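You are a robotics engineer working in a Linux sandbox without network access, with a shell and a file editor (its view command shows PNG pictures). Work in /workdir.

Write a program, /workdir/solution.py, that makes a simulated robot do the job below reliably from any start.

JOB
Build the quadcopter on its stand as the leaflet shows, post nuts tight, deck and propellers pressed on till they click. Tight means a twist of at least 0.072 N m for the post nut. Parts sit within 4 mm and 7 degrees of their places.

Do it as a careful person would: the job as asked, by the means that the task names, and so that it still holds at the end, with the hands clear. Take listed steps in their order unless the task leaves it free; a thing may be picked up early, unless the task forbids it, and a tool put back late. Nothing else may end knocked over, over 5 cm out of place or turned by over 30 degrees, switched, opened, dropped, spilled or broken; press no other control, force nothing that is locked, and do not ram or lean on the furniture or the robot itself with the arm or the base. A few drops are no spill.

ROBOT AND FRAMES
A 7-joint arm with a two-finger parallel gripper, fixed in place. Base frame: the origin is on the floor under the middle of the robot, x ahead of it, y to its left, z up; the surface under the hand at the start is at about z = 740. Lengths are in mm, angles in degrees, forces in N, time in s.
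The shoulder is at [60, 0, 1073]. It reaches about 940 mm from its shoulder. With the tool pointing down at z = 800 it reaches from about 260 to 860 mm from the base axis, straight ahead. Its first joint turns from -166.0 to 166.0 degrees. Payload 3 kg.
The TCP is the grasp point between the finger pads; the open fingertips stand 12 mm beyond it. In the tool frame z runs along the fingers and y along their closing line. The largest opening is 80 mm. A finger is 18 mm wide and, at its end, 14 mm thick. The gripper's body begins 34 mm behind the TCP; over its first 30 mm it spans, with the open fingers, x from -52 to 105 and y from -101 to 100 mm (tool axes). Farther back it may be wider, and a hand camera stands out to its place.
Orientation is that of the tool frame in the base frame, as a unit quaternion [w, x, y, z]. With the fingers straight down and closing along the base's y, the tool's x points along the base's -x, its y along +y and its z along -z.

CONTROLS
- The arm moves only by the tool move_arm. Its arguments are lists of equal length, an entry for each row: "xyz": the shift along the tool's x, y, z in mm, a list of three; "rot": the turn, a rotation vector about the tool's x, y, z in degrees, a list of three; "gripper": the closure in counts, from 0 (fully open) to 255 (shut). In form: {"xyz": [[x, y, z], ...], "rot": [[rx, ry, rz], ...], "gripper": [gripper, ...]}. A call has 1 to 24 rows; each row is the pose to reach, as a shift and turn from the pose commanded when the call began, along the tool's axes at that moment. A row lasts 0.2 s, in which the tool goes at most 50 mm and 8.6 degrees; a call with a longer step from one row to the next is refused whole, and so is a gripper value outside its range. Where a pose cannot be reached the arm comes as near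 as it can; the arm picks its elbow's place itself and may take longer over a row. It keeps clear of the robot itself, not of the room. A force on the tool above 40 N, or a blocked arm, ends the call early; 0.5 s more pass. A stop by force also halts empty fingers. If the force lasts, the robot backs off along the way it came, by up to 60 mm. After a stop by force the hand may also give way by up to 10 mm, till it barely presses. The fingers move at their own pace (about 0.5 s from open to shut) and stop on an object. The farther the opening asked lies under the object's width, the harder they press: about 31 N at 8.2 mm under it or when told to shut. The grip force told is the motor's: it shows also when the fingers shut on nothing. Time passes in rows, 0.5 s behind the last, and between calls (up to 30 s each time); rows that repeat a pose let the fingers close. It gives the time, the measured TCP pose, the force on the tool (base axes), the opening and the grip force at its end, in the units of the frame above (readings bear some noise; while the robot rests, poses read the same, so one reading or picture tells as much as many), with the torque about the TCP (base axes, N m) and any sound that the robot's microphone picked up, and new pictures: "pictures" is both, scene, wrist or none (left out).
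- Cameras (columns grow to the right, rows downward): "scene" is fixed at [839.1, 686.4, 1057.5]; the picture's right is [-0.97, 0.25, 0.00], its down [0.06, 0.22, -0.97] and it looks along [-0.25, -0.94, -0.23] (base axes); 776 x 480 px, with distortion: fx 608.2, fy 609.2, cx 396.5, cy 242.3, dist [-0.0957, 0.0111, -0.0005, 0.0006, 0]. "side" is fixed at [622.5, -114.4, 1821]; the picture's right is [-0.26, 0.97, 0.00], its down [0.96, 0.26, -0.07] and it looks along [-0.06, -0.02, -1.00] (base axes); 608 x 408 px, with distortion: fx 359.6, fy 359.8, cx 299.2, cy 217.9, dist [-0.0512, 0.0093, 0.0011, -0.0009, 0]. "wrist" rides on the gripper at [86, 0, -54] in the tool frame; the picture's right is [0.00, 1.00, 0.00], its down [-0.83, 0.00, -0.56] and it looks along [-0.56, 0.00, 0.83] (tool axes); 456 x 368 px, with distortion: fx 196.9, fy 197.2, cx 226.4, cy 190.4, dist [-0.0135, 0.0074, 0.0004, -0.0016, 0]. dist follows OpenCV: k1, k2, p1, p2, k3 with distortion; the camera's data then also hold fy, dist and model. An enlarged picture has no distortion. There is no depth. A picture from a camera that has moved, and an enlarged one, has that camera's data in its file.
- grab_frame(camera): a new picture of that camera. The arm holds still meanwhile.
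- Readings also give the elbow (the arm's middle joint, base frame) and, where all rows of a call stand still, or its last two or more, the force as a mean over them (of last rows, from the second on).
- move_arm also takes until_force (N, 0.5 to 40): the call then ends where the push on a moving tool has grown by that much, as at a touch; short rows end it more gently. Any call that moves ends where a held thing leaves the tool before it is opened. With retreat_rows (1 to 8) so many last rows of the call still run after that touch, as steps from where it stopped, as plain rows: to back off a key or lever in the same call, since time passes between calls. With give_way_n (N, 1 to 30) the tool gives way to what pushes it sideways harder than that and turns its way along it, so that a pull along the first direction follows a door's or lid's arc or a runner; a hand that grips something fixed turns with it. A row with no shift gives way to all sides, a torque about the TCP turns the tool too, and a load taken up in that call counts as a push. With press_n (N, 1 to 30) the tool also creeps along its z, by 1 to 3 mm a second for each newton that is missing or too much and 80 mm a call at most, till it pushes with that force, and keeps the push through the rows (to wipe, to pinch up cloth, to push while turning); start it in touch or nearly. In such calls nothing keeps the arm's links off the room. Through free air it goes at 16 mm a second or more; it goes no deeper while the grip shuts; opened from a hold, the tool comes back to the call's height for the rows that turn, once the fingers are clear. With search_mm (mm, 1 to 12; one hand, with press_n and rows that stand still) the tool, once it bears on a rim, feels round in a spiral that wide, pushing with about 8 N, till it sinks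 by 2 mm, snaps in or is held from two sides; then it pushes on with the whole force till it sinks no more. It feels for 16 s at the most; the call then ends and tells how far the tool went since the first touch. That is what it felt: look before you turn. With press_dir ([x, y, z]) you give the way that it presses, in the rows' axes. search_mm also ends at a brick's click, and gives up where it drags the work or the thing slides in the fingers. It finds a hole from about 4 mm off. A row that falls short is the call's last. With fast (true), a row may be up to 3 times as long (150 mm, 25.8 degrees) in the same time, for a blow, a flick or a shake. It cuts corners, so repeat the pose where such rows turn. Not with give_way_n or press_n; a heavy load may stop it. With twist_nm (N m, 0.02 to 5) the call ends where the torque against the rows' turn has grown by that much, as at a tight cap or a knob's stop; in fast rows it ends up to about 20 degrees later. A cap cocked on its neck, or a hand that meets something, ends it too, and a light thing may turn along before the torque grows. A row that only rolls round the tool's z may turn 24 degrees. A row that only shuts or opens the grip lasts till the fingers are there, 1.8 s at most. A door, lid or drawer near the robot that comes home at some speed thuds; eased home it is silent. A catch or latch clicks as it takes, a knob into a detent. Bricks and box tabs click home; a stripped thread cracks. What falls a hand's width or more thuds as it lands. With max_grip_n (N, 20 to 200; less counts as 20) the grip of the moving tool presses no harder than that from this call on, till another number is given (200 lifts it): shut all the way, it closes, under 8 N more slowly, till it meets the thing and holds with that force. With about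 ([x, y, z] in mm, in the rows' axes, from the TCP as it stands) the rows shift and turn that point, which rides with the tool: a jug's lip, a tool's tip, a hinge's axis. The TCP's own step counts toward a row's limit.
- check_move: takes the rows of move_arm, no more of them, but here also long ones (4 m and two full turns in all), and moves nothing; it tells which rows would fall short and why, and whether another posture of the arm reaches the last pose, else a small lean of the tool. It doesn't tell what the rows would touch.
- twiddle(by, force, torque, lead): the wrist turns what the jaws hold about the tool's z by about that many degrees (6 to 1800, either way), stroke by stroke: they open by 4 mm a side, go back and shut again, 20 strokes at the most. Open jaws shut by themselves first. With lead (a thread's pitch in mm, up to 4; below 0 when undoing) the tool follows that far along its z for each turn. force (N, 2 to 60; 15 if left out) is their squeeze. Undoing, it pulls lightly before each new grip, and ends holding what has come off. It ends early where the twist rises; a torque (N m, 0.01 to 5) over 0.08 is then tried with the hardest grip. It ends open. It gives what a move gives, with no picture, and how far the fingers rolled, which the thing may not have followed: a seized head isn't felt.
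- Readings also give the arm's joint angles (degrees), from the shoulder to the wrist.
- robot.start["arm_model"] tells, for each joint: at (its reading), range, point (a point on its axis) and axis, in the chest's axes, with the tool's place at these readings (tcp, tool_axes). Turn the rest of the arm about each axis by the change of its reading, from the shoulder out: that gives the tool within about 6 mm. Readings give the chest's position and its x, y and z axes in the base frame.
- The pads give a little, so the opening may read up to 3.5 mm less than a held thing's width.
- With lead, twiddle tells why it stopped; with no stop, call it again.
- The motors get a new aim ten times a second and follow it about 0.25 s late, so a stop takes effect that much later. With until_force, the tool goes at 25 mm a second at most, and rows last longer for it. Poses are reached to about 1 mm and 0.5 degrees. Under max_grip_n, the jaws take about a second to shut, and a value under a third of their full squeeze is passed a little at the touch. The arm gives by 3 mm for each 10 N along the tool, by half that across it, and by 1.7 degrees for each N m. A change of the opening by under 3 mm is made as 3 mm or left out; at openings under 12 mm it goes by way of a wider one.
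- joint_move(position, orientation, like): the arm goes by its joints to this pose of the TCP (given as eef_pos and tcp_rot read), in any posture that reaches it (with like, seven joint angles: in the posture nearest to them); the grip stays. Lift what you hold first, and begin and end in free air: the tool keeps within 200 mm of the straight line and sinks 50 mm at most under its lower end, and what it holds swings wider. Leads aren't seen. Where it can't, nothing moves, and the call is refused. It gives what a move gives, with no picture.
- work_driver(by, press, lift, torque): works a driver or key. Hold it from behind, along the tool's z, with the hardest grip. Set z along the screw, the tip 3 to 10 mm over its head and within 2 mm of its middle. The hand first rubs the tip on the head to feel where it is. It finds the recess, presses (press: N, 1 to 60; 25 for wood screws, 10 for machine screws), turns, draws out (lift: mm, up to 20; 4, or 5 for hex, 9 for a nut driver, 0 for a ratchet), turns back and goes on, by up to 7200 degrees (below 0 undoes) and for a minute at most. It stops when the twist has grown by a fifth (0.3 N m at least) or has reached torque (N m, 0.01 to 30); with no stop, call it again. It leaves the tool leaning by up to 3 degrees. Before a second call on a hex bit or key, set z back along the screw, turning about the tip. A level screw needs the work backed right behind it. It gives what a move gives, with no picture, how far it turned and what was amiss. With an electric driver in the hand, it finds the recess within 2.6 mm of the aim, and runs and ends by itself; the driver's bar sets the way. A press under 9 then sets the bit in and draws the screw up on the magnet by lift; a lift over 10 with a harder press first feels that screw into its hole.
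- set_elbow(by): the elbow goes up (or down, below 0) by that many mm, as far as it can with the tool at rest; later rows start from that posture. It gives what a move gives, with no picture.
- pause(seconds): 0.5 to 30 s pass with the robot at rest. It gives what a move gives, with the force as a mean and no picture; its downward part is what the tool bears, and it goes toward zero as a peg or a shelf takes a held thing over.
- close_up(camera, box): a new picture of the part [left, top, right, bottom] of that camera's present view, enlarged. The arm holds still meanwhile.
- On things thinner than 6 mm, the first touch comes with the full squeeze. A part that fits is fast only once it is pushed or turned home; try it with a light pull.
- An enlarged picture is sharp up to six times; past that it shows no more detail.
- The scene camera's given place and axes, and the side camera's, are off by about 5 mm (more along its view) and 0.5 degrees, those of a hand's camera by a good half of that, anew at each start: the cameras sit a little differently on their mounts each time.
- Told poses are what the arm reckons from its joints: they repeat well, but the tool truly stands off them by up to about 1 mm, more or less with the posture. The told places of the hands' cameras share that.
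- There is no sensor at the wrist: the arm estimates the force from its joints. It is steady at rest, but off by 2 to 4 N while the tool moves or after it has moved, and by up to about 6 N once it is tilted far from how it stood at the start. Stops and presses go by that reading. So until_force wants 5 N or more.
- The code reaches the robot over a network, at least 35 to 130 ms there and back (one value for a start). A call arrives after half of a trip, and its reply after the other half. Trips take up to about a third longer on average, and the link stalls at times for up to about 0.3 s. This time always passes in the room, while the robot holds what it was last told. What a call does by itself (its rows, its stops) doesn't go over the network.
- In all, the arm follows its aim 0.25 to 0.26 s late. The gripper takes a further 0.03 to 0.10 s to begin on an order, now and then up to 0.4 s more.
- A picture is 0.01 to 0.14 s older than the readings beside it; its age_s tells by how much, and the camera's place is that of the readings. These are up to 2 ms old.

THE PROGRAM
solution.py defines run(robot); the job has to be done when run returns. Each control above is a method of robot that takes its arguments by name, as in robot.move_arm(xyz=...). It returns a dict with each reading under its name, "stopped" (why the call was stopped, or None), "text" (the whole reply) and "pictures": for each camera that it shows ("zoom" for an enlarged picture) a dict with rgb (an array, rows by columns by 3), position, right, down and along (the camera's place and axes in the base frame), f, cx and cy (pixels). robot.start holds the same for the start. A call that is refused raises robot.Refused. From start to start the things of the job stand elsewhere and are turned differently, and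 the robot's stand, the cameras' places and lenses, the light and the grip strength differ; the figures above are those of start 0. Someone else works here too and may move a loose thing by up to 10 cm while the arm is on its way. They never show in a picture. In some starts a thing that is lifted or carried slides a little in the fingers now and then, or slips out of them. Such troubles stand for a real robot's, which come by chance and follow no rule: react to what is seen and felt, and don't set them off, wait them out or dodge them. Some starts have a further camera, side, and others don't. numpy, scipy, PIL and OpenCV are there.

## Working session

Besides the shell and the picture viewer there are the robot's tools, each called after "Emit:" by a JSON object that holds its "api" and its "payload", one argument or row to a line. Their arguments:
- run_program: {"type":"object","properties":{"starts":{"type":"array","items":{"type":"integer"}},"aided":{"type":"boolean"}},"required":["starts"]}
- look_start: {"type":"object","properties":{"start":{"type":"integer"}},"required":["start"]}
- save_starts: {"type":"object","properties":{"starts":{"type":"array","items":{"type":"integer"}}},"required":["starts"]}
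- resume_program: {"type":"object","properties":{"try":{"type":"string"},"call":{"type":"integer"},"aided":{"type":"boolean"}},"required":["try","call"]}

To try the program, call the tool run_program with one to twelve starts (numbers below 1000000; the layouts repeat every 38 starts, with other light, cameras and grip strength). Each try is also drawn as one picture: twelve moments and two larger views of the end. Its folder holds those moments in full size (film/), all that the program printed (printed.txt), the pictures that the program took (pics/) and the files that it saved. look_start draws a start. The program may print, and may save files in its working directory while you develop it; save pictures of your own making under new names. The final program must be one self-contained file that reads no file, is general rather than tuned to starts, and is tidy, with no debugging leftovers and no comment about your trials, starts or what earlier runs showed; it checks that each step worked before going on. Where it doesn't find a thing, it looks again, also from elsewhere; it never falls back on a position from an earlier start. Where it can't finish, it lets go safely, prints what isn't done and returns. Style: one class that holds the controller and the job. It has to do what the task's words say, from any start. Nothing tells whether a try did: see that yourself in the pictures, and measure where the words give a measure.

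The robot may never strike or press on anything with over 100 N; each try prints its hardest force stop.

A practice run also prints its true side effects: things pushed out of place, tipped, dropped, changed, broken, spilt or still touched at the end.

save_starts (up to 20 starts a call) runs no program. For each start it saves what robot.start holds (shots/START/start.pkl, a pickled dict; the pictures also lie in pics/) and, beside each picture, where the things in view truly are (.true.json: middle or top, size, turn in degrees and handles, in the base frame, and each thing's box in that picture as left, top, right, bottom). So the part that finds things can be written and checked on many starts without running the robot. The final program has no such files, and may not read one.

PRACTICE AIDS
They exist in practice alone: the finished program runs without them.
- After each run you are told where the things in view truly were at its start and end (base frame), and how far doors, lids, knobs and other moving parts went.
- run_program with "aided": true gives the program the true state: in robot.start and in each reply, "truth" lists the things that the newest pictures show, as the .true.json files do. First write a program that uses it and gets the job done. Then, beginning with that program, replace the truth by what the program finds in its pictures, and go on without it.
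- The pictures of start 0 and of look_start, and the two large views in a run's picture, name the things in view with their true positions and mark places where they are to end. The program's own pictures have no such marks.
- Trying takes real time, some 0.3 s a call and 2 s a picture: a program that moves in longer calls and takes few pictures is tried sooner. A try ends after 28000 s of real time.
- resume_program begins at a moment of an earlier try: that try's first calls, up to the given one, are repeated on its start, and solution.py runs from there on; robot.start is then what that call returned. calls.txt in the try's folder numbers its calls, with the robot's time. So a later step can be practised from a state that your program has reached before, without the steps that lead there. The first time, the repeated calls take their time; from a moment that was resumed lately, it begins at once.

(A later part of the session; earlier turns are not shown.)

```bash
cd /workdir; cat dev/p3.py; sed -n 1,330p dev/p4.py
```

```text
    def overview(self):
        """Pictures from above that cover the bench, from other places each time: enlarged ones, and whole ones."""
        near, wide = [], []
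        for x, y in OVERVIEW + next(self.offsets):
            self.look_down(apply(self.stand, (x, y, 0)), 390, [(0, 22), (12, 10), (22, 0), (22, -15), (35, -15)])
            near.append(self.shoot(apply(self.stand, [(x + a, y + b, 0) for a in (-170, 170) for b in (-200, 200)])))
            wide.append(self.shoot())
        return near, wide

    def sample(self, view, image, height=0.0):
        """An image's values where a picture shows the map's cells at a height; -1 where it does not show them."""
        local = apply(inv(view["told"] @ self.mount) @ self.stand, GRID + (0, 0, height))
        image = np.where(view["masks"]["fingers"], -1, image).astype(np.float32)
        return cv2.remap(image, project(view, local).astype(np.float32), None, cv2.INTER_NEAREST, borderValue=-1)

    def within(self, region, points):
        """Which points lie in a region of the map."""
        cells = np.round((apply(inv(self.stand), points) - GRID[0, 0])[..., :2] / CELL).astype(int)
        cells = np.clip(cells, 0, np.array(region.shape) - 1)
        return region[cells[..., 0], cells[..., 1]]

    def outline(self, view, things, colours=None):
        """Where a picture shows some things, or their pieces of some colours."""
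        image = np.zeros(view["smooth"].shape[:2], np.uint8)
        for thing in things:
            local = inv(view["told"] @ self.mount) @ thing["pose"]
            for points, colour in self.models[thing["kind"]]["solids"]:
                points = apply(local, points)
                if points[:, 2].min() > 5 and (colours is None or colour in colours):
                    cv2.fillConvexPoly(image, cv2.convexHull(project(view, points).astype(np.int32)), 1)
        return image > 0

    def chart(self, views):
        """Map the table and its mats, and find the leaflet: the outline that hides the table from every side."""
        samples = {colour: np.array([self.sample(view, self.mask(view, colour)) for view in views])
                   for colour in ("mat", "green", "table")}
        seen = {colour: values.max(0) for colour, values in samples.items()}
        mat = np.sum(samples["mat"] > 0.5, axis=0) > np.sum(samples["mat"] >= 0, axis=0) / 2
        green = span_of(seen["green"] > 0.5)
        table = span_of((seen["table"] > 0.5) | green)
        mat = rectangle_of(mat & span_of(mat & grown(table, -2), 3000))
        self.regions = {"table": table, "green": green, "mat": mat}
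        bare = np.max(list(seen.values()), axis=0)
        covered = np.where(table & (bare >= 0), 1 - 2 * bare, 0).astype(np.float32)
        tries = []
        for yaw in np.arange(-40, 40, 1.5):
            kernel = np.zeros((141, 141), np.float32)
            for out, sign in ((-6, 1), (6, -1)):
                half = 210 + out
                rim = apply(pose(yaw=yaw), [(-90, -half, 0), (out, -half, 0), (out, half, 0), (-90, half, 0)])
                cv2.polylines(kernel, [np.round(rim[:, 1::-1] / CELL + 70).astype(np.int32)], False, sign, 2)
            score = cv2.filter2D(covered, -1, kernel / np.abs(kernel).sum(), borderType=cv2.BORDER_CONSTANT)
            tries.append((score.max(), *GRID.reshape(-1, 3)[score.argmax()], yaw))
        score, *place = max(tries)
        if score < 0.35:
            raise Setback("the leaflet is not to be seen")
        place = self.fit(self.models["leaflet"], self.stand @ pose(*place), views, (5, 5, 0, 0, 0, 1), (6, 4, 3))[0]
        self.leaflet = {"kind": "leaflet", "pose": place}

    def cloud(self, thing):
        return apply(thing["pose"], self.models[thing["kind"]]["cloud"])

    def take_stock(self, near, wide, kinds):
        """Find the loose parts of some kinds anew: the likeliest ones that do not lie in one another."""
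        self.loose = [thing for thing in self.loose if thing["kind"] not in kinds]
        reach = norm(apply(self.stand, GRID)[..., :2] - self.shoulder[:2], axis=2) < 960
        bench, found = grown(self.regions["table"], 4) & reach, []
        for kind, view in itertools.product(kinds, near):
            for score, place in self.spot(kind, view, lambda points: self.within(bench, points),
                                          COUNTS.get(kind, 1) + 1, [self.leaflet] + self.built):
                if score > 0.35:
                    place, shown = self.fit(self.models[kind], place, [view], (3, 3, 5, 2, 2, 4), (3, 2, 1.5, 1))
                    found.append({"kind": kind, "pose": place, "score": score * shown ** 2, "eye": view["told"][:3, 3]})
        for thing in sorted(found, key=lambda thing: -thing["score"]):
            alike = [other for other in self.loose + self.built if other["kind"] in guises(thing["kind"])]
            if thing["score"] > 0.2 and len(alike) < COUNTS.get(thing["kind"], 1):
                taken = cKDTree(np.vstack([np.zeros((1, 3))] + [self.cloud(other) for other in self.loose])[:, :2])
                if np.mean(taken.query(self.cloud(thing)[:, :2])[0] < 3) < 0.3:
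                    T, model = thing["pose"], self.models[thing["kind"]]
                    ray = T[:3, 3] - thing.pop("eye")
                    guesses = [pose(*ray * (self.table + height - T[2, 3]) / ray[2]) @ T for height in (0, 10)]
                    thing["pose"] = self.best_fit(model, guesses, near + wide, (2, 2, 2, 2, 2, 2), (3, 2, 1.5))[0]
                    self.loose.append(thing)

    def bare(self, view):
        """Where a picture shows the bare table or a mat, and the place on the table behind each pixel."""
        mat, green = self.regions["mat"], self.regions["green"]
        lands = {"mat": grown(mat, 2), "green": grown(green, 2), "table": ~grown(mat, -1) & ~grown(green, -1)}
        pixels = np.indices(view["smooth"].shape[1::-1]).T
        places = self.ground(view, pixels.reshape(-1, 2), self.table).reshape(*pixels.shape[:2], 3)
        bare = sum(self.mask(view, colour) * self.within(land, places) for colour, land in lands.items()) > 0.7
        return grown(grown(bare, 2), -2) if view["f"] > 1.2 * self.wide["f"] else bare, places

    def carve(self, views):
        """Map what else stands on the bench: the space in front of which no picture shows bare table or mat."""
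        inner = grown(self.regions["table"], -6)
        on_mat = grown(self.regions["mat"], -1)
        known = self.loose + self.built + [self.leaflet, {"kind": "stand", "pose": self.stand}]
        images = []
        for view in views:
            bare, places = self.bare(view)
            bare |= grown(self.outline(view, known), 3)
            block = grown(self.mask(view, "table") > 0.4, 1) & self.within(on_mat, places)
            images.append([np.where(self.within(inner, places), free, -1) for free in (bare, bare | block)])
        points, below = [], inner
        for height in (9, 15, 23, 32, 45, 57, 70):
            seen = np.array([self.sample(view, pair[height > 10], height) for view, pair in zip(views, images)])
            sure = np.sum(seen == 0, axis=0) >= (1 if height < 10 else 2)
            below = inner & (seen.max(0) < 1) & (sure | below & (height > 10))
            below = binary_opening(below, np.ones((9, 9) if height > 32 else (2, 2)))
            kept = ~grown(below, -1) | (np.indices(inner.shape).sum(0) % 3 == 0)
            points.append(GRID[below & kept] + (0, 0, height))
        rear = GRID[self.regions["table"]][:, 0].min()
        wall = np.mgrid[rear:rear + 1, -660:660:20, 0:700:20].reshape(3, -1).T
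        self.scenery = np.vstack([apply(self.stand, np.vstack(points + [wall])), self.cloud(self.leaflet)])

    # ------------------------------------------------------------ measuring parts

    def corners(self, thing):
        return apply(thing["pose"], self.models[thing["kind"]]["corners"])

    def middle(self, thing):
        return apply(thing["pose"], self.models[thing["kind"]]["middle"])

    def apart(self, thing, other):
        return norm(self.middle(thing) - self.middle(other))

    def neighbours(self, thing):
        """The known things that may hide some of a thing."""
        return [other for other in self.loose + self.built if other is not thing and self.apart(thing, other) < 130]

    def forget(self, thing):
        self.loose = [other for other in self.loose if other is not thing]

    def sight(self, thing):
        """Look down on a loose part; if it has been moved, find it by its colours. Returns a picture of it, or None."""
        expected, model = self.middle(thing), self.models[thing["kind"]]
        others = [other for other in self.loose if other is not thing]
        for aims, away in ((AIMS, 0), (AIMS[2:], 90)):
            self.look_down(expected, 220, aims, away)
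            view = self.shoot(self.corners(thing), 14)
            place, shown = self.fit(model, thing["pose"], [view], (4, 4, 1, 1, 1, 4), (4, 3, 2, 1.4, 1, 0.7))
            if shown > 0.75:
                thing["pose"] = place
                return view
            view = self.shoot(expected, 150)
            found = [{"kind": kind, "pose": T, "score": score} for kind in guises(thing["kind"])
                     for score, T in self.spot(kind, view, lambda p: norm(p - expected, axis=1) < 170, 3,
                                               others + self.built + [self.leaflet]) if score > 0.35]
            found = [item for item in found if all(self.apart(item, other) > 14 for other in others)]
            if shown > 0.55:
                found.append({"kind": thing["kind"], "pose": place, "score": shown})
            if found:
                thing.update(max(found, key=lambda item: item["score"] - norm(self.middle(item) - expected) / 900))
                if norm(self.middle(thing) - expected) > 40:
                    self.look_down(self.middle(thing), 220, aims)
                return self.shoot(self.corners(thing), 14)
        return None

    def locate(self, thing):
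        """Look at a loose part from two sides or more, and measure it and what is around it."""
        views = None
        if not thing.pop("fallen", False) and thing["pose"][2, 2] > 0.9 and not self.is_astray(thing):
            if view := self.sight(thing):
                self.look_down(self.middle(thing), 190, AIMS[2:], away=70)
                views = [view, self.shoot(self.corners(thing), 14)]
        if not (views and self.measure(thing, views)):
            views = self.rummage(thing)
        if not views:
            self.forget(thing)
            raise Setback(f"the {thing['kind']} is not where it was")
        self.mend_map(thing, views)

    def measure(self, thing, views):
        """Fit a loose part to pictures: it may lie flat, on a block, or aslant. Tells whether they show it."""
        centre = self.middle(thing)
        places = [(kind, place) for kind in guises(thing["kind"])
                  for _, place in self.spot(kind, views[0], lambda p: norm(p - centre, axis=1) < 70, 1)]
        guesses = [(thing["kind"], thing["pose"])] + [(kind, T @ lie) for lie in LIES for kind, T in places]
        blockers, best = [other for other in self.built if self.apart(thing, other) < 130], (0.0, None, None)
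        for kind, guess in guesses:
            T, shown = self.fit(self.models[kind], guess, views, (4, 4, 6, 6, 6, 5), (4, 3, 2, 1.4, 1, 0.7, 0.5),
                                blockers)
            best = max(best, (shown, kind, T), key=lambda item: item[0])
            if shown > 0.88:
                break
        if best[0] > 0.55:
            thing.update(kind=best[1], pose=self.laid(*best, views, blockers))
        return best[0] > 0.55

    def laid(self, shown, kind, T, views, blockers):
        """A measured pose made likelier: level if the pictures allow that, and not below the table."""
        model = self.models[kind]
        if kind == "lying nut":
            T = T @ pose(z=7) @ pose(roll=-np.degrees(np.arctan2(T[2, 1], T[2, 2]))) @ pose(z=-7)
        if T[2, 2] > np.cos(np.radians(4)):
            level = pose(*T[:3, 3], yaw_of(T))
            level, fine = self.fit(model, level, views, (1, 1, 1, 0, 0, 1), (1.5, 1, 0.7, 0.5), blockers)
            T = level if fine > shown - 0.06 else T
        sunk = self.table - 0.6 - apply(T, model["corners"])[:, 2].min()
        if sunk > 0 and T[2, 2] > 0.7:
            T = self.fit(model, raised(T, sunk), views, (2, 2, 0, 0, 0, 1), (2.5, 1.5, 1), blockers)[0]
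        return T

    def evidence(self, view, colours, known):
        """Layers that speak for a new thing: one for each colour, weak on known things and the floor; two for edges.

        The edges' layers hold their strength along the cosine and sine of twice their direction.
        """
        floor = ~self.within(grown(self.regions["table"], -1), self.bare(view)[1])
        layers = []
        for colour in colours:
            old = self.outline(view, known, (colour, None, "grey" if colour == "black" else None))
            weak = grown(old | floor, 2) | (colour in ("steel", "label"))
            layers.append(self.mask(view, colour) * np.where(weak, 0.7, 1.5) - 0.5)
        down, right = np.gradient(view["tone"], axis=(0, 1))
        edges = np.sum((down - 1j * right) ** 2, axis=2)
        edges *= np.clip((np.sqrt(np.abs(edges)) - 0.02) / 0.06, 0, 1) / (np.abs(edges) + 1e-9)
        return np.dstack(layers + [edges.real, edges.imag]).astype(np.float32)

    def tally(self, aspects, poses, views, images):
        """How well a part in each of many poses explains the evidence in some pictures: by colours, and by edges."""
        colour = edge = 0.0
        for view, image in zip(views, images):
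            local = inv(view["told"] @ self.mount) @ poses
            turn, place = local[:, :3, :3].transpose(0, 2, 1), local[:, None, :3, 3]
            sight = ((place @ local[:, :3, :3])[:, 0] @ aspects["sight"].T).argmax(1)
            pixels = (project(view, aspects[key][sight] @ turn + place) for key in ("specks", "edges"))
            specks, edges = (cv2.remap(image, where.astype(np.float32), None, cv2.INTER_LINEAR) for where in pixels)
            shades = np.take_along_axis(specks, aspects["shades"][sight][..., None], axis=2)
            colour += shades.mean(axis=(1, 2)) * aspects["area"][sight] / aspects["area"].max()
            along = aspects["along"][sight] @ turn
            along = (along[..., :2] - along[..., 2:] * place[..., :2] / place[..., 2:]) @ (1, 1j)
            edge += np.mean((edges[..., -2:] @ (1, -1j) * along ** 2).real / (np.abs(along) ** 2 + 0.02), axis=1)
        return colour / len(views), edge / len(views)

    def scatter(self, skin, views, images, centre, radius, count=20000):
        """Random poses of a part, about flat on any of its sides, that touch the space which new colours point to."""
        cells = np.mgrid[-radius:radius:3, -radius:radius:3, 1:90:3].reshape(3, -1, 30).T + (*centre[:2], self.table)
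        pixels = [project(view, apply(inv(view["told"] @ self.mount), cells)).astype(np.float32) for view in views]
        weights = np.exp(3 * sum(cv2.remap(image[..., :-2].max(2) + 0.5, where, None, cv2.INTER_NEAREST)
                                 for image, where in zip(images, pixels)).ravel().astype(float))
        angles = self.random.normal(size=(count, 3)) * (0.2, 0.2, 9)
        turns = Rotation.from_euler("xyz", angles) * WAYS_UP[self.random.integers(len(WAYS_UP), size=count)]
        spots = self.random.choice(cells.reshape(-1, 3), count, p=weights / weights.sum())
        return poses_of(turns, spots - turns.apply(self.random.choice(skin, count)))

    def climb(self, aspects, views, evidence, centre, radius):
        """Let random poses of a part climb by random steps. Returns the best one of each way to lie, best first."""
        poses, skin = None, aspects["skin"]
        for size, keep, copies in ((4, 1500, 0), (4, 600, 3), (3, 300, 6), (2, 150, 10), (1.2, 80, 12), (0.7, 80, 12)):
            images = [cv2.GaussianBlur(sharp, (0, 0), size * view["f"] / 320) for view, sharp in zip(views, evidence)]
            if poses is None:
                poses = self.scatter(skin, views, images, centre, radius)
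            for _ in range(copies // 2 + 1):
                tries = jolted(poses, skin, size, copies, self.random) if copies else poses
                tries[:, 2, 3] = np.maximum(tries[:, 2, 3], self.table - (tries[:, 2, :3] @ skin.T).min(1))
                colour, edge = self.tally(aspects, tries, views, images)
                scores = (colour + (1 + size) * edge).reshape(copies + 1, -1)
                poses = tries[scores.argmax(0) * len(poses) + np.arange(len(poses))]
            poses = poses[np.argsort(-scores.max(0))]
            ways = np.einsum("nij,kij->nk", poses[:, :3, :3], WAYS_UP.as_matrix()).argmax(1)
            firsts = np.sort(np.unique(ways, return_index=True)[1])
            best, poses = poses[firsts], poses[np.union1d(np.arange(keep), firsts)]
        return best

    def search(self, thing, views, radius):
        """Find a part that lies any way up and on anything, by colours that known things do not explain and by edges.

        Returns its likeliest pose, and the share of its edges that show there; zero unless the pose is plausible.
        """
        model = self.models[thing["kind"]]
        aspects, fits = aspects_of(model), []
        known = [other for other in self.loose + self.built + [self.leaflet, {"kind": "stand", "pose": self.stand}]
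                 if other is not thing]
        taken = cKDTree(np.vstack([self.cloud(other) for other in known]))
        evidence = [self.evidence(view, aspects["colours"], known) for view in views]
        guesses = [thing["pose"], *self.climb(aspects, views, evidence, self.middle(thing), radius)[:10]]
        for size in (7, 4, 0):
            for guess in guesses:
                T, shown = self.fit(model, guess, views, (3, 3, 3, 8, 8, 8), (4, 3, 2, 1.4, 1, 0.7, 0.5), self.built)
                (colour,), (edge,) = self.tally(aspects, T[None], views, evidence)
                clash = np.mean(taken.query(apply(T, model["cloud"]))[0] < 1.2)
                plausible = edge > 0.42 and colour > -0.1 and clash < 0.25
                fits.append((shown + edge + colour - 2 * clash, T, shown * plausible))
            best = max(fits, key=lambda item: item[0])
            guesses = jolted(best[1][None], aspects["skin"], size, 12, self.random)[1:]
        return best[1:]

    def rummage(self, thing):
        """Find and measure a part that has fallen near its last place: first roughly, then from close pictures."""
        if thing["kind"] == "lying nut":
            thing.update(kind="nut", pose=thing["pose"] @ NUT_ON_SIDE)
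        size = norm(np.ptp(self.models[thing["kind"]]["corners"], axis=0))
        for radius, aims in ((135, AIMS[2:]), (size / 2 + 12, AIMS[3:])):
            centre, views = self.middle(thing), []
            for away in (0, 120, 120):
                self.look_down(centre, 220, aims, away, views)
                views.append(self.shoot(centre, radius))
            thing["pose"], shown = self.search(thing, views, radius)
        if thing["kind"] == "nut" and abs(thing["pose"][2, 2]) < 0.7:
            thing.update(kind="lying nut", pose=thing["pose"] @ inv(NUT_ON_SIDE))
        thing["pose"] = self.laid(shown, thing["kind"], thing["pose"], views, self.built)
        return views if shown > 0.55 else None

    def lookup(self, view, image, points):
        """Which of some points a picture shows on the set pixels of an image."""
        pixels = project(view, apply(inv(view["told"] @ self.mount), points)).astype(np.float32)
        return cv2.remap(image.astype(np.uint8), pixels, None, cv2.INTER_NEAREST) > 0

    def mend_map(self, thing, views):
        """Correct the scenery around a part by close pictures: drop what they see through, add wooden blocks."""
        middle = self.middle(thing)
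        cells = np.mgrid[-90:90:2, -90:90:2, 0:1].T[0] + (*middle[:2], self.table + 10)
        alike = [other for other in self.loose + self.built
                 if {"brass", "orange"} & set(self.patterns[other["kind"]]["groups"])]
        alike.append({"kind": "stand", "pose": self.stand})
        wood = self.within(grown(self.regions["mat"], -3), cells)
        for view in views:
            wood &= self.lookup(view, (self.mask(view, "table") > 0.5) & ~grown(self.outline(view, alike), 4), cells)
            empty = grown(self.bare(view)[0] | grown(self.outline(view, [thing]), 3), -round(view["f"] / 80))
            gone = norm(self.scenery - middle, axis=1) < 90
            if gone.any():
                gone[gone] = self.lookup(view, empty, self.scenery[None, gone])[0]
            self.scenery = self.scenery[~gone]
        wood = binary_opening(wood, np.ones((3, 3)))
        self.scenery = np.vstack([self.scenery, cells[wood & ~grown(wood, -2)] - (0, 0, 1)])

    def check_held(self):
        """Measure where the part sits in the fingers, as it may slide or turn. Tells whether it was found there."""
        held, model = self.held, self.models[self.held["kind"]]
        view = {**self.shoot(apply(self.tool @ held["pose"], model["corners"]), 8), "held": []}
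        blockers = self.neighbours({**held, "pose": self.tool @ held["pose"]})
        mix = (held["pose"][:3, :3] ** 2).T
        slack = lambda *sizes: np.sqrt(np.r_[mix @ np.square(sizes[:3]), mix @ np.square(sizes[3:])])
        T, shown = self.fit(model, view["tool"] @ held["pose"], [view], slack(1, 1, 0.3, 0.5, 0.7, 1.5),
                            (1.5, 1, 0.7, 0.5, 0.35), blockers)
        slides = [pose(x, 0, z + 6, 0, turn) @ pose(z=-6) @ held["pose"]
                  for x, z, turn in itertools.product((0, -3, 3), (0, 3.5), (0, -6, 6, -14, 14, -26, 26))]
        twists = [pose(z=6, roll=roll) @ pose(z=-6) @ held["pose"] @ pose(yaw=yaw)
                  for roll, yaw in itertools.product((0, -3.5, 3.5), (0, -6, 6, -13, 13, -21, 21, -30, 30))]
        for enough, guesses, sizes in ((0.75, slides, (3, 1, 3, 0.5, 8, 1.5)), (0.66, twists, (2, 1, 2, 3, 4, 4))):
            if shown < enough:
                other = self.best_fit(model, [view["tool"] @ guess for guess in guesses], [view], slack(*sizes),
                                      (3, 2, 1.4, 1, 0.7, 0.5, 0.35), blockers)
                T, shown = other if other[1] > shown + 0.12 else (T, shown)
        if shown > 0.45:
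            held["pose"] = inv(view["tool"]) @ T
        return shown > 0.45

    # ------------------------------------------------------------ taking and setting down

    def ease(self, tool, opening, cloud):
        """The room that the hand has on its way down to a pose; -1 if it cannot get there."""
        tips = apply(tool, [(x, y * (opening / 2 + 14), 12) for x in (-9, 9) for y in (-1, 1)])
        if tips[:, 2].min() < self.table - 0.8 or self.room(tool, opening, cloud[:400]) < 0:
            return -1.0
        room = min(self.room(tool, opening, cloud), self.room(tool, opening, cloud, fingers=False) - 3)
        for height in np.linspace(0, HOVER, 3 + int(slant_of(tool[:3, 2]) / 4))[1:]:
            if room > 0:
                room = min(room, self.room(raised(tool, height), opening, cloud))
        joints = self.posture(tool) if room > 0 else None
        for height, spare in ((HOVER, 1.0), (110, 0.4), (170, 0.4)):
            joints = None if joints is None else self.posture(raised(tool, height), joints, spare)
        return -1.0 if joints is None else room

    def nearby(self, point, but=None):
        """The obstacles around a point, the nearest first."""
        cloud = self.obstacles(but)
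        away = norm(cloud[:, :2] - point[:2], axis=1)
        return cloud[np.argsort(away)[:np.sum(away < 300)]]

    def has_balked(self, tool):
        """Whether about such a pose of the fingertips has been marked twice as being of no avail."""
        tip = apply(tool, TIP)
        return sum(norm(apply(T, TIP) - tip) < 5 and abs(T[:3, 1] @ tool[:3, 1]) > 0.97 for T in self.balked) > 1

    def bite(self, tool, width, own):
        """The opening at which the pads first touch a part's points; None unless both get a fair hold of it."""
        x, y, z = apply(inv(tool), own).T
        between = y[(np.abs(x) < 9.5) & (np.abs(y) < width / 2 + 12) & (z > -5) & (z < 11)]
        near, far = sorted((between.max(initial=0), -between.min(initial=0)))
        if near > width / 2 - 4 and far < width / 2 + 5 and self.room(tool, width, own, fingers=False) > 2:
            return max(width, 2 * far)
        return None

    def choose_grip(self, thing, ways, fits=lambda grip, width: True):
        """The first of some grips that has good room around a part, else the one with most: (grip, width, opening)."""
        cloud, own, best = self.nearby(self.middle(thing), thing), self.cloud(thing), (0.7, None)
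        over = cKDTree(own[:, :2]).query(cloud[:, :2], distance_upper_bound=2.0)[1]
        if np.any(cloud[over < len(own), 2] > own[:, 2].max() + 4):
            return None
        for grip, width in ways:
            tool = thing["pose"] @ grip
            span = None if self.has_balked(tool) else self.bite(tool, width, own)
            for opening in (min(80, span + 10), span + 5) if span else ():
                room = min(self.ease(tool, opening, cloud), 2.5)
                score = room + (opening - span - 5) / 5
                passes = (self.room(raised(tool, height), opening, own) > 0.3 for height in (0, 6, 12, 20))
                if room > 0.7 and score > best[0] and all(passes) and fits(grip, width):
                    best = score, (grip, width, opening)
            if best[0] > 3.4:
                break
        return best[1]

    def descend(self, goal, force=8.0, stride=1.0):
        """Go down to a pose until a touch; one high up is tried again. Returns how far above it the tool has stayed."""
        left = np.inf
        for _ in range(4):
            stopped = self.glide(goal, stride, until_force=force)["stopped"]
            before, left = left, self.tool[2, 3] - goal[2, 3]
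            if left < (1.5 if stopped else 0.4) or before - left < 0.7:
                break
        return left

    def grasp(self, thing, grip, width, opening):
        """Take a part and lift it."""
        model, span = self.models[thing["kind"]], self.bite(thing["pose"] @ grip, width, self.cloud(thing))
        self.balked.append(thing["pose"] @ grip)
        self.travel(raised(thing["pose"] @ grip, HOVER))
        self.jaws(opening)
        T, shown = self.fit(model, thing["pose"], [self.shoot(self.corners(thing), 8)], (2, 2, 0.15, 0, 0, 2),
                            (2.5, 1.7, 1.1, 0.7, 0.5), self.neighbours(thing))
        if shown < 0.5:
            raise Setback(f"the {thing['kind']} has moved")
        thing["pose"] = T
        self.settle(raised(T @ grip, max(8.0, self.corners(thing)[:, 2].max() + 14 - (T @ grip)[2, 3])))
        if self.descend(T @ grip) > 1.5:
            self.balked.append(T @ grip)
            raise Setback(f"the fingers met something beside the {thing['kind']}")
        self.jaws(0)
        if not width - 4 < self.width < span + 2.5:
            self.jaws(opening)
            raise Setback(f"the fingers did not get the {thing['kind']}")
        self.balked.pop()
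        # The jaws centre and square the part; only the error along their faces remains.
        error = step_of(inv(self.tool) @ T @ grip) * (1, 0, 1, 0, 1, 0)
        self.held = {"kind": thing["kind"], "width": self.width, "pose": nudge(error) @ inv(grip)}
        self.forget(thing)
        if T[2, 3] > self.table + 3:
            under = self.cloud(thing)
            under[:, 2] = self.table + 10
            self.scenery = np.vstack([self.scenery, under[norm(under[:, :2] - self.middle(thing)[:2], axis=1) < 28]])
        self.check_held()
        self.glide(raised(self.tool, HOVER), 15.0)
```

```bash
cd /workdir; sed -n 286,384p dev/p2.py
```

```text
        if norm(miss[:3]) > 2 or norm(miss[3:]) > 2:
            raise Setback("the arm does not reach a pose")

    def jaws(self, opening):
        """Open or shut the fingers; once more if a force halts them."""
        if opening != self.opening:
            self.opening = opening
            if self.rows([np.zeros(6)] * 3)["stopped"]:
                self.rows([np.zeros(6)] * 3)

    def swing(self, joints):
        """Go to a posture by the joints, in pieces that stay near a straight line; short ones with a part in hand."""
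        first = self.joints.copy()
        pieces = int(np.abs(joints - first)[:6].max() / (25 if self.held else 50)) + 1
        for k in range(1, pieces + 1):
            aim = first + (joints - first) * k / pieces
            T = self.forward(aim)[0]
            x, y, z, w = Rotation.from_matrix(T[:3, :3]).as_quat()
            reply = self.command("joint_move", position=T[:3, 3].tolist(), orientation=[w, x, y, z], like=aim.tolist())
            if reply["stopped"]:
                raise Setback("a move was stopped: " + reply["stopped"])

    def is_clear(self, stops, cloud):
        """Whether the hand and what it holds keep well off some points on the way through some postures."""
        way = (joints for a, b in zip(stops, stops[1:])
               for joints in np.linspace(a, b, int(np.abs(b - a).max() / 6) + 3)[1:])
        return all(self.room(self.forward(joints)[0], self.width, cloud, carried=True) > 22 for joints in way)

    def travel(self, goal):
        """Go to a pose in free air by the lowest way that is clear; failing that, with the arm drawn up between."""
        cloud = self.obstacles()
        for detour, level in itertools.product((False, True), LEVELS):
            start, end = (raised(T, max(0, self.table + level - T[2, 3])) for T in (self.tool, goal))
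            first, last = self.posture(start, self.joints, 0.3), self.posture(end, None, 0.3)
            if first is None:
                start, first = self.tool, self.joints
            if last is None:
                continue
            drawn_up = [np.array([joints[0], 0, 0, 110, 0, 70, joints[6]]) for joints in (first, last) if detour]
            if self.is_clear([first, *drawn_up, last], cloud):
                with contextlib.suppress(Refusal):
                    if start[2, 3] > self.tool[2, 3] + 1:
                        self.glide(start)
                    for joints in [*drawn_up, last]:
                        self.swing(joints)
                    if end[2, 3] > goal[2, 3] + 1:
                        self.glide(goal)
                    return
        raise Refusal("no clear way to a pose")

    # ------------------------------------------------------------ pictures

    def shoot(self, points=None, margin=0.0):
        """An enlarged picture from the hand camera of the space around some points, or of its whole view."""
        if not self.rested:
            self.command("pause", seconds=1.0)
            self.rested = True
        size = np.array(self.wide["size"], float)
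        middle, half = size / 2, size / 2
        if points is not None:
            local = apply(inv(self.tool @ self.eye @ self.mount), np.atleast_2d(points))
            pixels, spread = project(self.wide, local), margin * self.wide["f"] / np.maximum(local[:, 2:], 30)
            low, high = np.clip((pixels - spread).min(0), 0, size), np.clip((pixels + spread).max(0), 0, size)
            half = size / 2 * max(((high - low) / size).max(), 1 / 6)
            middle = np.clip((low + high) / 2, half, size - half)
        corners = [int(v) for v in (*(middle - half), *(middle + half))]
        picture = self.robot.close_up(camera="wrist", box=corners)["pictures"]["zoom"]
        told = self.frame(picture["position"], [picture[k] for k in ("right", "down", "along")])
        reading, self.tool = self.tool, told @ inv(self.eye)
        smooth = cv2.GaussianBlur(picture["rgb"].astype(np.float32), (0, 0), 0.7)
        held = [{**self.held, "pose": self.tool @ self.held["pose"]}] if self.held else []
        return {"smooth": smooth, "tone": np.log(smooth + 25), "told": told, "f": picture["f"], "masks": {},
                "centre": np.array([picture["cx"], picture["cy"]]), "tool": self.tool, "reading": reading,
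                "width": self.width, "held": held}

    def viewpoint(self, point, distance, yaw, slant, lean=0.0):
        """The tool pose from which the camera sees a point at a distance and slant, with the tool leaning so."""
        tool = pose(yaw=yaw, pitch=lean) @ DOWN
        sight = apply(pose(yaw=yaw, pitch=-slant), (0, 0, -distance))
        tool[:3, 3] = np.asarray(point) - sight - tool[:3, :3] @ self.eye[:3, 3]
        return tool

    def look_down(self, point, distance, aims, away=0, views=()):
        """Bring the camera over a point by the first (slant, lean) aim that has room.

        It is turned by about an angle from its heading, and from the headings of some earlier views.
        """
        cloud, yaw = self.obstacles(), yaw_of(self.tool)
        used = np.array([0] + [round(yaw_of(view["tool"]) - yaw) for view in views])
        turns = sorted(range(-180, 180, 30), key=lambda turn: abs(np.abs(wrap(turn - used)).min() - away))
        for (slant, lean), turn in itertools.product(aims, turns):
            tool = self.viewpoint(point, distance, yaw + turn, slant, lean)
            joints = self.posture(tool) if self.room(tool, self.width, cloud, carried=True) > 25 else None
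            if joints is not None and abs(joints[6] - self.joints[6]) < 200:
                with contextlib.suppress(Refusal):
                    return self.travel(tool)
        raise Setback("no place to look from")

    def balance(self, view):
```

```bash
cd /workdir; sed -n 330,640p dev/p4.py
```

```text
        self.glide(raised(self.tool, HOVER), 15.0)

    def let_go(self, gap=3.5):
        """Open the fingers and lift them off the part. Returns it as a thing."""
        thing = {"kind": self.held["kind"], "pose": self.tool @ self.held["pose"]}
        opening, self.held = min(80.0, max(self.held["width"] + 1 + 2 * gap, self.width)), None
        self.jaws(opening)
        with contextlib.suppress(Setback):
            self.glide(raised(self.tool, HOVER), 15.0)
        return thing

    def free_spots(self):
        """Places on the mat within easy reach, the roomiest first."""
        cloud = self.obstacles()
        spots = apply(self.stand, GRID[::4, ::4][grown(self.regions["mat"], -6)[::4, ::4]])
        room = cKDTree(cloud[:, :2]).query(spots[:, :2])[0]
        reach = norm(spots[:, :2] - self.shoulder[:2], axis=1)
        way = norm(spots - self.tool[:3, 3], axis=1)
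        score = np.minimum(room, 90) - np.maximum(np.abs(reach - 530) - 170, 0) / 2 - 0.04 * way
        chosen = []
        for spot in spots[np.argsort(-score)]:
            if len(chosen) < 150 and all(norm(spot - other) > 20 for other in chosen):
                chosen.append(spot)
        return chosen

    def lowered(self, place, lean=None):
        """The tool's pose that sets the held part down on a place. With lean, the part comes down a little aslant."""
        inside = self.held["pose"]
        tool = place @ inv(inside)
        if lean is not None:
            tool = pose(yaw=yaw_of(tool), pitch=lean) @ DOWN
            tool[:3, 3] = place[:3, 3] - apply(tool, inside[:3, 3])
        low = min(apply(tool @ inside, self.models[self.held["kind"]]["corners"])[:, 2].min(),
                  apply(tool, [(-9, 0, 12), (9, 0, 12)])[:, 2].min() - 0.5)
        return raised(tool, self.table - low)

    def parking(self, wanted, leans):
        """A free place for the held part, best one where it can be taken as wanted, and the first lean that serves."""
        kind, spots, found = self.held["kind"], self.free_spots(), []
        tree = cKDTree(self.obstacles()[:, :2])
        for lean, gap, spot, turn in itertools.product(leans, (16, 6), spots, sorted(range(-180, 180, 20), key=abs)):
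            if len(found) > 200 or found and lean != found[0][1]:
                break
            place = pose(*spot, yaw_of(self.tool @ self.held["pose"]) + turn) @ pose(*-self.models[kind]["middle"][:2])
            thing = {"kind": kind, "pose": place}
            cloud = self.cloud(thing)
            if (tree.query(cloud[:, :2], distance_upper_bound=gap)[0].min() > gap
                    and self.within(self.regions["mat"], cloud).all()
                    and self.ease(self.lowered(place, lean), self.held["width"] + 9, self.nearby(spot)) > 3):
                found.append((thing, lean))
                if wanted(thing):
                    return thing, lean
        if not found:
            raise Setback(f"there is no free place for the {kind}")
        return found[0]

    def set_down(self, wanted=lambda thing: True, leans=()):
        """Put the held part on a free place of the mat; on another one if something is in the way. Returns it."""
        leans = leans or (None, levelling(self.held["pose"][:3, 2]), 0)
        for _ in range(3):
            thing, lean = self.parking(wanted, leans)
            self.travel(raised(self.lowered(thing["pose"], lean), HOVER))
            sure = self.check_held()
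            if self.descend(raised(self.lowered(thing["pose"], lean), -0.3), 6.0, 2.0) < 4 or not sure:
                break
            self.scenery = np.vstack([self.scenery, self.cloud(thing)])
        thing["fallen"] = self.let_go()["pose"][2, 2] < 0.9
        self.loose.append(thing)
        return thing

    def any_grip(self, thing):
        """A grip that serves to shift a part; for one that has tipped over, the one that rights it best."""
        def uprightness(way):
            x, _, z = way[0][2, :3]
            lean = np.radians(levelling(way[0][2, :3]))
            return x * np.sin(lean) - z * np.cos(lean)

        T, ways = thing["pose"], SHIFTS[family(thing["kind"])]
        if T[2, 2] < 0.7:
            ways = [(grip, width) for grip, width in rolled(ways) if (T @ grip)[2, 2] < -0.64]
            return self.choose_grip(thing, sorted(ways, key=uprightness, reverse=True))
        level = inv(T) @ pose(*T[:3, 3], yaw_of(T))
        return self.choose_grip(thing, ways + [(level @ grip, width) for grip, width in ways if slant_of(T[:3, 2]) > 1])

    def slides(self, thing, cloud):
        """Shifts along the mat that take a part away from some points; the best ones first."""
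        centre, own = self.middle(thing), self.cloud(thing)
        beside = cKDTree(cloud[cloud[:, 2] > self.table + 2])
        low = own[own[:, 2] < self.table + 9]
        gap = lambda way: beside.query((low if len(low) else own) + way)[0].min()
        lengths = (22,) if thing["kind"] == "lying nut" else (22, 40, 60, 90)
        # A propeller rolls over unless it is slid about along its blades.
        turns = [turn for turn in range(0, 360, 15) if family(thing["kind"]) != "propeller" or (turn + 30) % 180 <= 60]
        ways = [apply(pose(yaw=yaw_of(thing["pose"]) + turn), (length, 0, 0)) for length in lengths for turn in turns]
        ways = [way for way in ways if min(gap(way * k) for k in np.linspace(0.15, 1, 12)) > min(gap(0), 4) - 0.5
                and self.within(grown(self.regions["table"], -8), centre + way)]
        ways.sort(key=lambda way: norm(way) / 3 - min(gap(way), 30))
        freeing = (way for way in ways if self.any_grip({**thing, "pose": pose(*way) @ thing["pose"]}))
        return list(itertools.islice(freeing, 6)) or ways[:12]

    def any_drag(self, thing):
        """A way to slide a part out of a tight place, or to roll it back upright, as (tool pose, shift); or None."""
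        T, centre, own = thing["pose"], self.middle(thing), self.cloud(thing)
        cloud = self.nearby(centre, thing)
        ways = self.slides(thing, cloud)
        if T[2, 2] < 0.7 and family(thing["kind"]) in HUBS:
            centre = apply(T, HUBS[family(thing["kind"])])
            across = np.cross(T[:3, 0], (0, 0, 28))
            ways.insert(0, across if across @ T[:3, 2] < 0 else -across)
        turns = (90, 270, 0, 180, 45, 135, 225, 315)
        for room, lean, way, turn in itertools.product((3, 0.7), (0, 15, 30), ways, turns):
            tool = pose(*centre, np.degrees(np.arctan2(way[1], way[0])) + turn, lean) @ DOWN @ pose(z=-12)
            while self.room(tool, 0, own) < 1.5:
                tool = raised(tool, 0.5)
            path = (pose(*way * k) @ raised(tool, -2) for k in np.linspace(0, 1, 5))
            if not self.has_balked(tool) and all(self.ease(place, 0, cloud) > room for place in path):
                return tool, way
        return None

    def drag(self, thing, tool, way):
        """Slide a part along under the shut fingertips."""
        self.balked += [tool, tool]
        self.travel(raised(tool, HOVER))
        self.jaws(0)
        if self.descend(raised(tool, -2.5), 6.0, 2.0) > 6:
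            raise Setback(f"the fingers met something over the {thing['kind']}")
        step = np.r_[way @ tool[:3, :3], 0, 0, 0]
        shares = np.r_[np.zeros(5), np.linspace(0.1, 1, 14), 1, 1]
        self.rows([step * share for share in shares], press_n=7, press_dir=(-tool[2, :3]).tolist())
        self.glide(raised(self.tool, 8), 2.0)
        self.glide(raised(self.tool, HOVER), 15.0)
        self.jaws(80)
        thing["pose"] = pose(*way) @ thing["pose"]

    def shift(self, thing, wanted):
        """Bring a measured part nearer to a place where it can be taken as wanted. Returns it."""
        way = self.any_grip(thing)
        # A lying nut spins out of a grip that is askew, so it is rather slid.
        if not way and not (thing["kind"] == "lying nut" and self.any_drag(thing)):
            way = self.choose_grip(thing, askew(SHIFTS[family(thing["kind"])]))
        if way:
            self.grasp(thing, *way)
            return self.set_down(wanted)
        if way := self.any_drag(thing):
            self.drag(thing, *way)
            return thing
        raise Setback(f"the fingers have no room at the {thing['kind']}")

    def is_astray(self, thing):
        """Whether a loose part has come to lie on the stand."""
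        return np.abs(apply(inv(self.stand), self.middle(thing))[:2]).max() < 102

    def make_way(self, coming):
        """Move the loose parts that lie on the stand, or that the fingers could not get at once another is seated."""
        def free(thing, alone=False):
            loose, built = self.loose, self.built
            self.loose, self.built = [] if alone else loose, built + [coming]
            way = self.any_grip(thing)
            self.loose, self.built = loose, built
            return way is not None

        def must_go(thing):
            if self.is_astray(thing):
                return thing["kind"] not in guises(coming["kind"])
            return not free(thing) and (self.any_grip(thing) or not free(thing, alone=True) and self.any_drag(thing))

        for thing in list(self.loose):
            if thing.get("fallen"):
                self.locate(thing)
            stays = thing["kind"] in COUNTS or thing["kind"] != coming["kind"]
            if stays and self.apart(thing, coming) < 220 and must_go(thing):
                self.locate(thing)
                if must_go(thing):
                    self.shift(thing, free)

    def fetch(self, kind, seats):
        """Get a part of a kind into the fingers so that it can go to one of some seats. Returns that seat."""
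        reached = {}

        def fits(grip, width):
            if id(grip) not in reached:
                reached[id(grip)] = self.seat_for(kind, grip, width, seats)
            return reached[id(grip)] is not None

        def plan(thing):
            if thing["kind"] == "lying nut":
                return self.choose_grip(thing, GRIPS["lying nut"])
            return self.choose_grip(thing, GRIPS[family(kind)], fits)

        def effort(thing):
            return not self.is_astray(thing), thing["kind"] != kind, not plan(thing), not self.any_grip(thing)

        if not any(thing["kind"] in guises(kind) for thing in self.loose):
            self.survey(guises(kind))
        things = [thing for thing in self.loose if thing["kind"] in guises(kind)]
        if not things:
            raise Setback(f"no {kind} is to be seen")
        thing = min(things, key=effort)
        for _ in range(8):
            self.locate(thing)
            way = plan(thing)
            if way is None:
                thing = self.shift(thing, plan)
                continue
            self.grasp(thing, *way)
            if thing["kind"] == kind:
                return reached[id(way[0])]
            self.held.update(kind="nut", pose=self.held["pose"] @ NUT_ON_SIDE)
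            thing = self.set_down(plan, leans=(-28, -22))
        raise Setback(f"the {kind} could not be taken")

    # ------------------------------------------------------------ fitting parts

    def clearance(self, kind, tool, width):
        """How far above a pose the fingers have room to let a part go; None if they have none."""
        cloud = self.nearby(tool[:3, 3])
        for room, height in itertools.product((1.2, 0.3), np.arange(0, DROP.get(family(kind), 0) + 0.1, 0.5)):
            if self.ease(raised(tool, height), width + 5, cloud) > room:
                return height
        return None

    def seat_for(self, kind, grip, width, seats):
        """The seat, as (base, offset), that the hand reaches best with a grip; None if it reaches none."""
        choices = []
        for base, offset in seats:
            tool = base["pose"] @ offset @ grip
            joints = self.posture(tool)
            if joints is not None and self.clearance(kind, tool, width) is not None:
                choices.append((abs(joints[6] - self.arm["range"][6].mean()), base, offset))
        return min(choices, key=lambda item: item[0])[1:] if choices else None

    def remeasure(self, base, views):
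        """Fit a part of the build to pictures anew. Tells whether they show it."""
        kind = base["kind"]
        if kind == "plate" and sum(thing["kind"] == "nut" for thing in self.built) == 4:
            kind = "stack"
        blockers = [thing for thing in self.built if thing is not base and (kind, thing["kind"]) != ("stack", "nut")]
        T, shown = self.fit(self.models[kind], base["pose"], views, (1, 1, 0.4, 0.1, 0.1, 1),
                            (2, 1.4, 1, 0.7, 0.5, 0.35), blockers)
        if shown > 0.45:
            base["pose"] = T
        return shown > 0.45

    def line_up(self, base, offset):
        """Bring the held part just over the height at which it enters its seat. Returns the tool's pose when seated."""
        kind = self.held["kind"]
        entry = ENTRY[family(kind)]
        goal = lambda: base["pose"] @ offset @ inv(self.held["pose"])
        scene = np.vstack([apply(base["pose"] @ offset, self.models[kind]["corners"]), self.corners(base)])
        # A propeller's blade hides the motor from straight above, so the first look is from beside it.
        self.travel(raised(goal(), entry + 45) @ pose(y=28 if family(kind) == "propeller" else 0))
        for look in range(4):
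            sure = look > 1 or self.check_held()
            seen = self.remeasure(base, [self.shoot(scene, 4)])
            if not look and not (sure and seen):
                raise Setback(f"the {base['kind'] if sure else kind} does not look as it should")
            miss = step_of(inv(self.tool) @ raised(goal(), entry + 3))
            if norm(miss[:2]) < 0.45 and abs(miss[2]) < 1.5 and norm(miss[3:]) < 0.6:
                break
            blocked = self.clearance(kind, raised(goal(), 1.0), self.held["width"] - 2) is None
            if blocked or kind == "nut" and not self.runs_true():
                raise Setback(f"the {kind} has slid in the fingers")
            self.glide(raised(goal(), entry + 3), 12.0)
        return goal()

    def runs_true(self):
        """Whether the held nut sits on the axis about which the wrist turns."""
        return norm(self.held["pose"][:2, 3]) < 2.2 and slant_of(self.held["pose"][:3, 2]) < 4

    def push(self, force, count, **options):
        """Press straight down with a force for some rows, and ease off again."""
        self.rows([np.zeros(6)] * count, press_n=force, press_dir=(-self.tool[2, :3]).tolist(), **options)
        self.glide(raised(self.tool, 0.3 * max(self.force[2] - 4, 0)))

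    def insert(self, base, offset):
        """Lower the held part into its seat. If it stays on the rim, line it up again and feel for the way in."""
        kind = self.held["kind"]
        for attempt in range(3):
            goal = self.line_up(base, offset)
            drop = self.clearance(kind, goal, self.held["width"])
            drop = DROP.get(family(kind), 0) if drop is None else drop
            short = goal[2, 3] + drop + SHORT.get(family(kind), 2.5)
            self.clicked = False
            self.descend(raised(goal, drop or -1.0), 7.0)
            if attempt and self.tool[2, 3] > short and not drop:
                self.push(8, 3, search_mm=2.5)
            if self.tool[2, 3] < short or self.clicked:
                return
            self.glide(raised(self.tool, ENTRY[family(kind)] + 10), 15.0)
        raise Setback(f"the {kind} does not go into its seat")

    def inspect(self, thing, seat):
        """Measure a part that has been let go at its seat, from two sides or more. Tells whether it sits there."""
        model = self.models[thing["kind"]]
        round_part = family(thing["kind"]) in ("nut", "propeller")
        guesses = ([np.eye(4), pose(z=4), pose(z=5, pitch=6), pose(z=5, pitch=-6)]
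                   + [pose(x, y, 3) for x, y in ((5, 0), (-5, 0), (0, 5), (0, -5))]
                   + [pose(yaw=yaw) for yaw in (-5, 5, -11, 11, -18, 18) if round_part])
        views = [self.shoot(apply(seat, model["corners"]), 8)]
        for enough in (0.6, 0.55, 0.45):
            with contextlib.suppress(Setback):
                self.look_down(seat[:3, 3], 170, AIMS[1:], away=70)
                views.append(self.shoot(apply(seat, model["corners"]), 8))
            fits = [self.fit(model, seat @ guess, views, (2, 2, 2, 2, 2, 2), (2.5, 1.7, 1.1, 0.7, 0.5), self.built)
                    for guess in guesses]
            thing["pose"], shown = max(fits, key=lambda item: item[1] + 0.04 * (item is fits[0]))
            off = step_of(inv(seat) @ thing["pose"])
            if shown > enough and norm(off[:2]) < 3 and abs(off[2]) < 3 and norm(off[3:5 if round_part else 6]) < 3.5:
                return True
        return False
```

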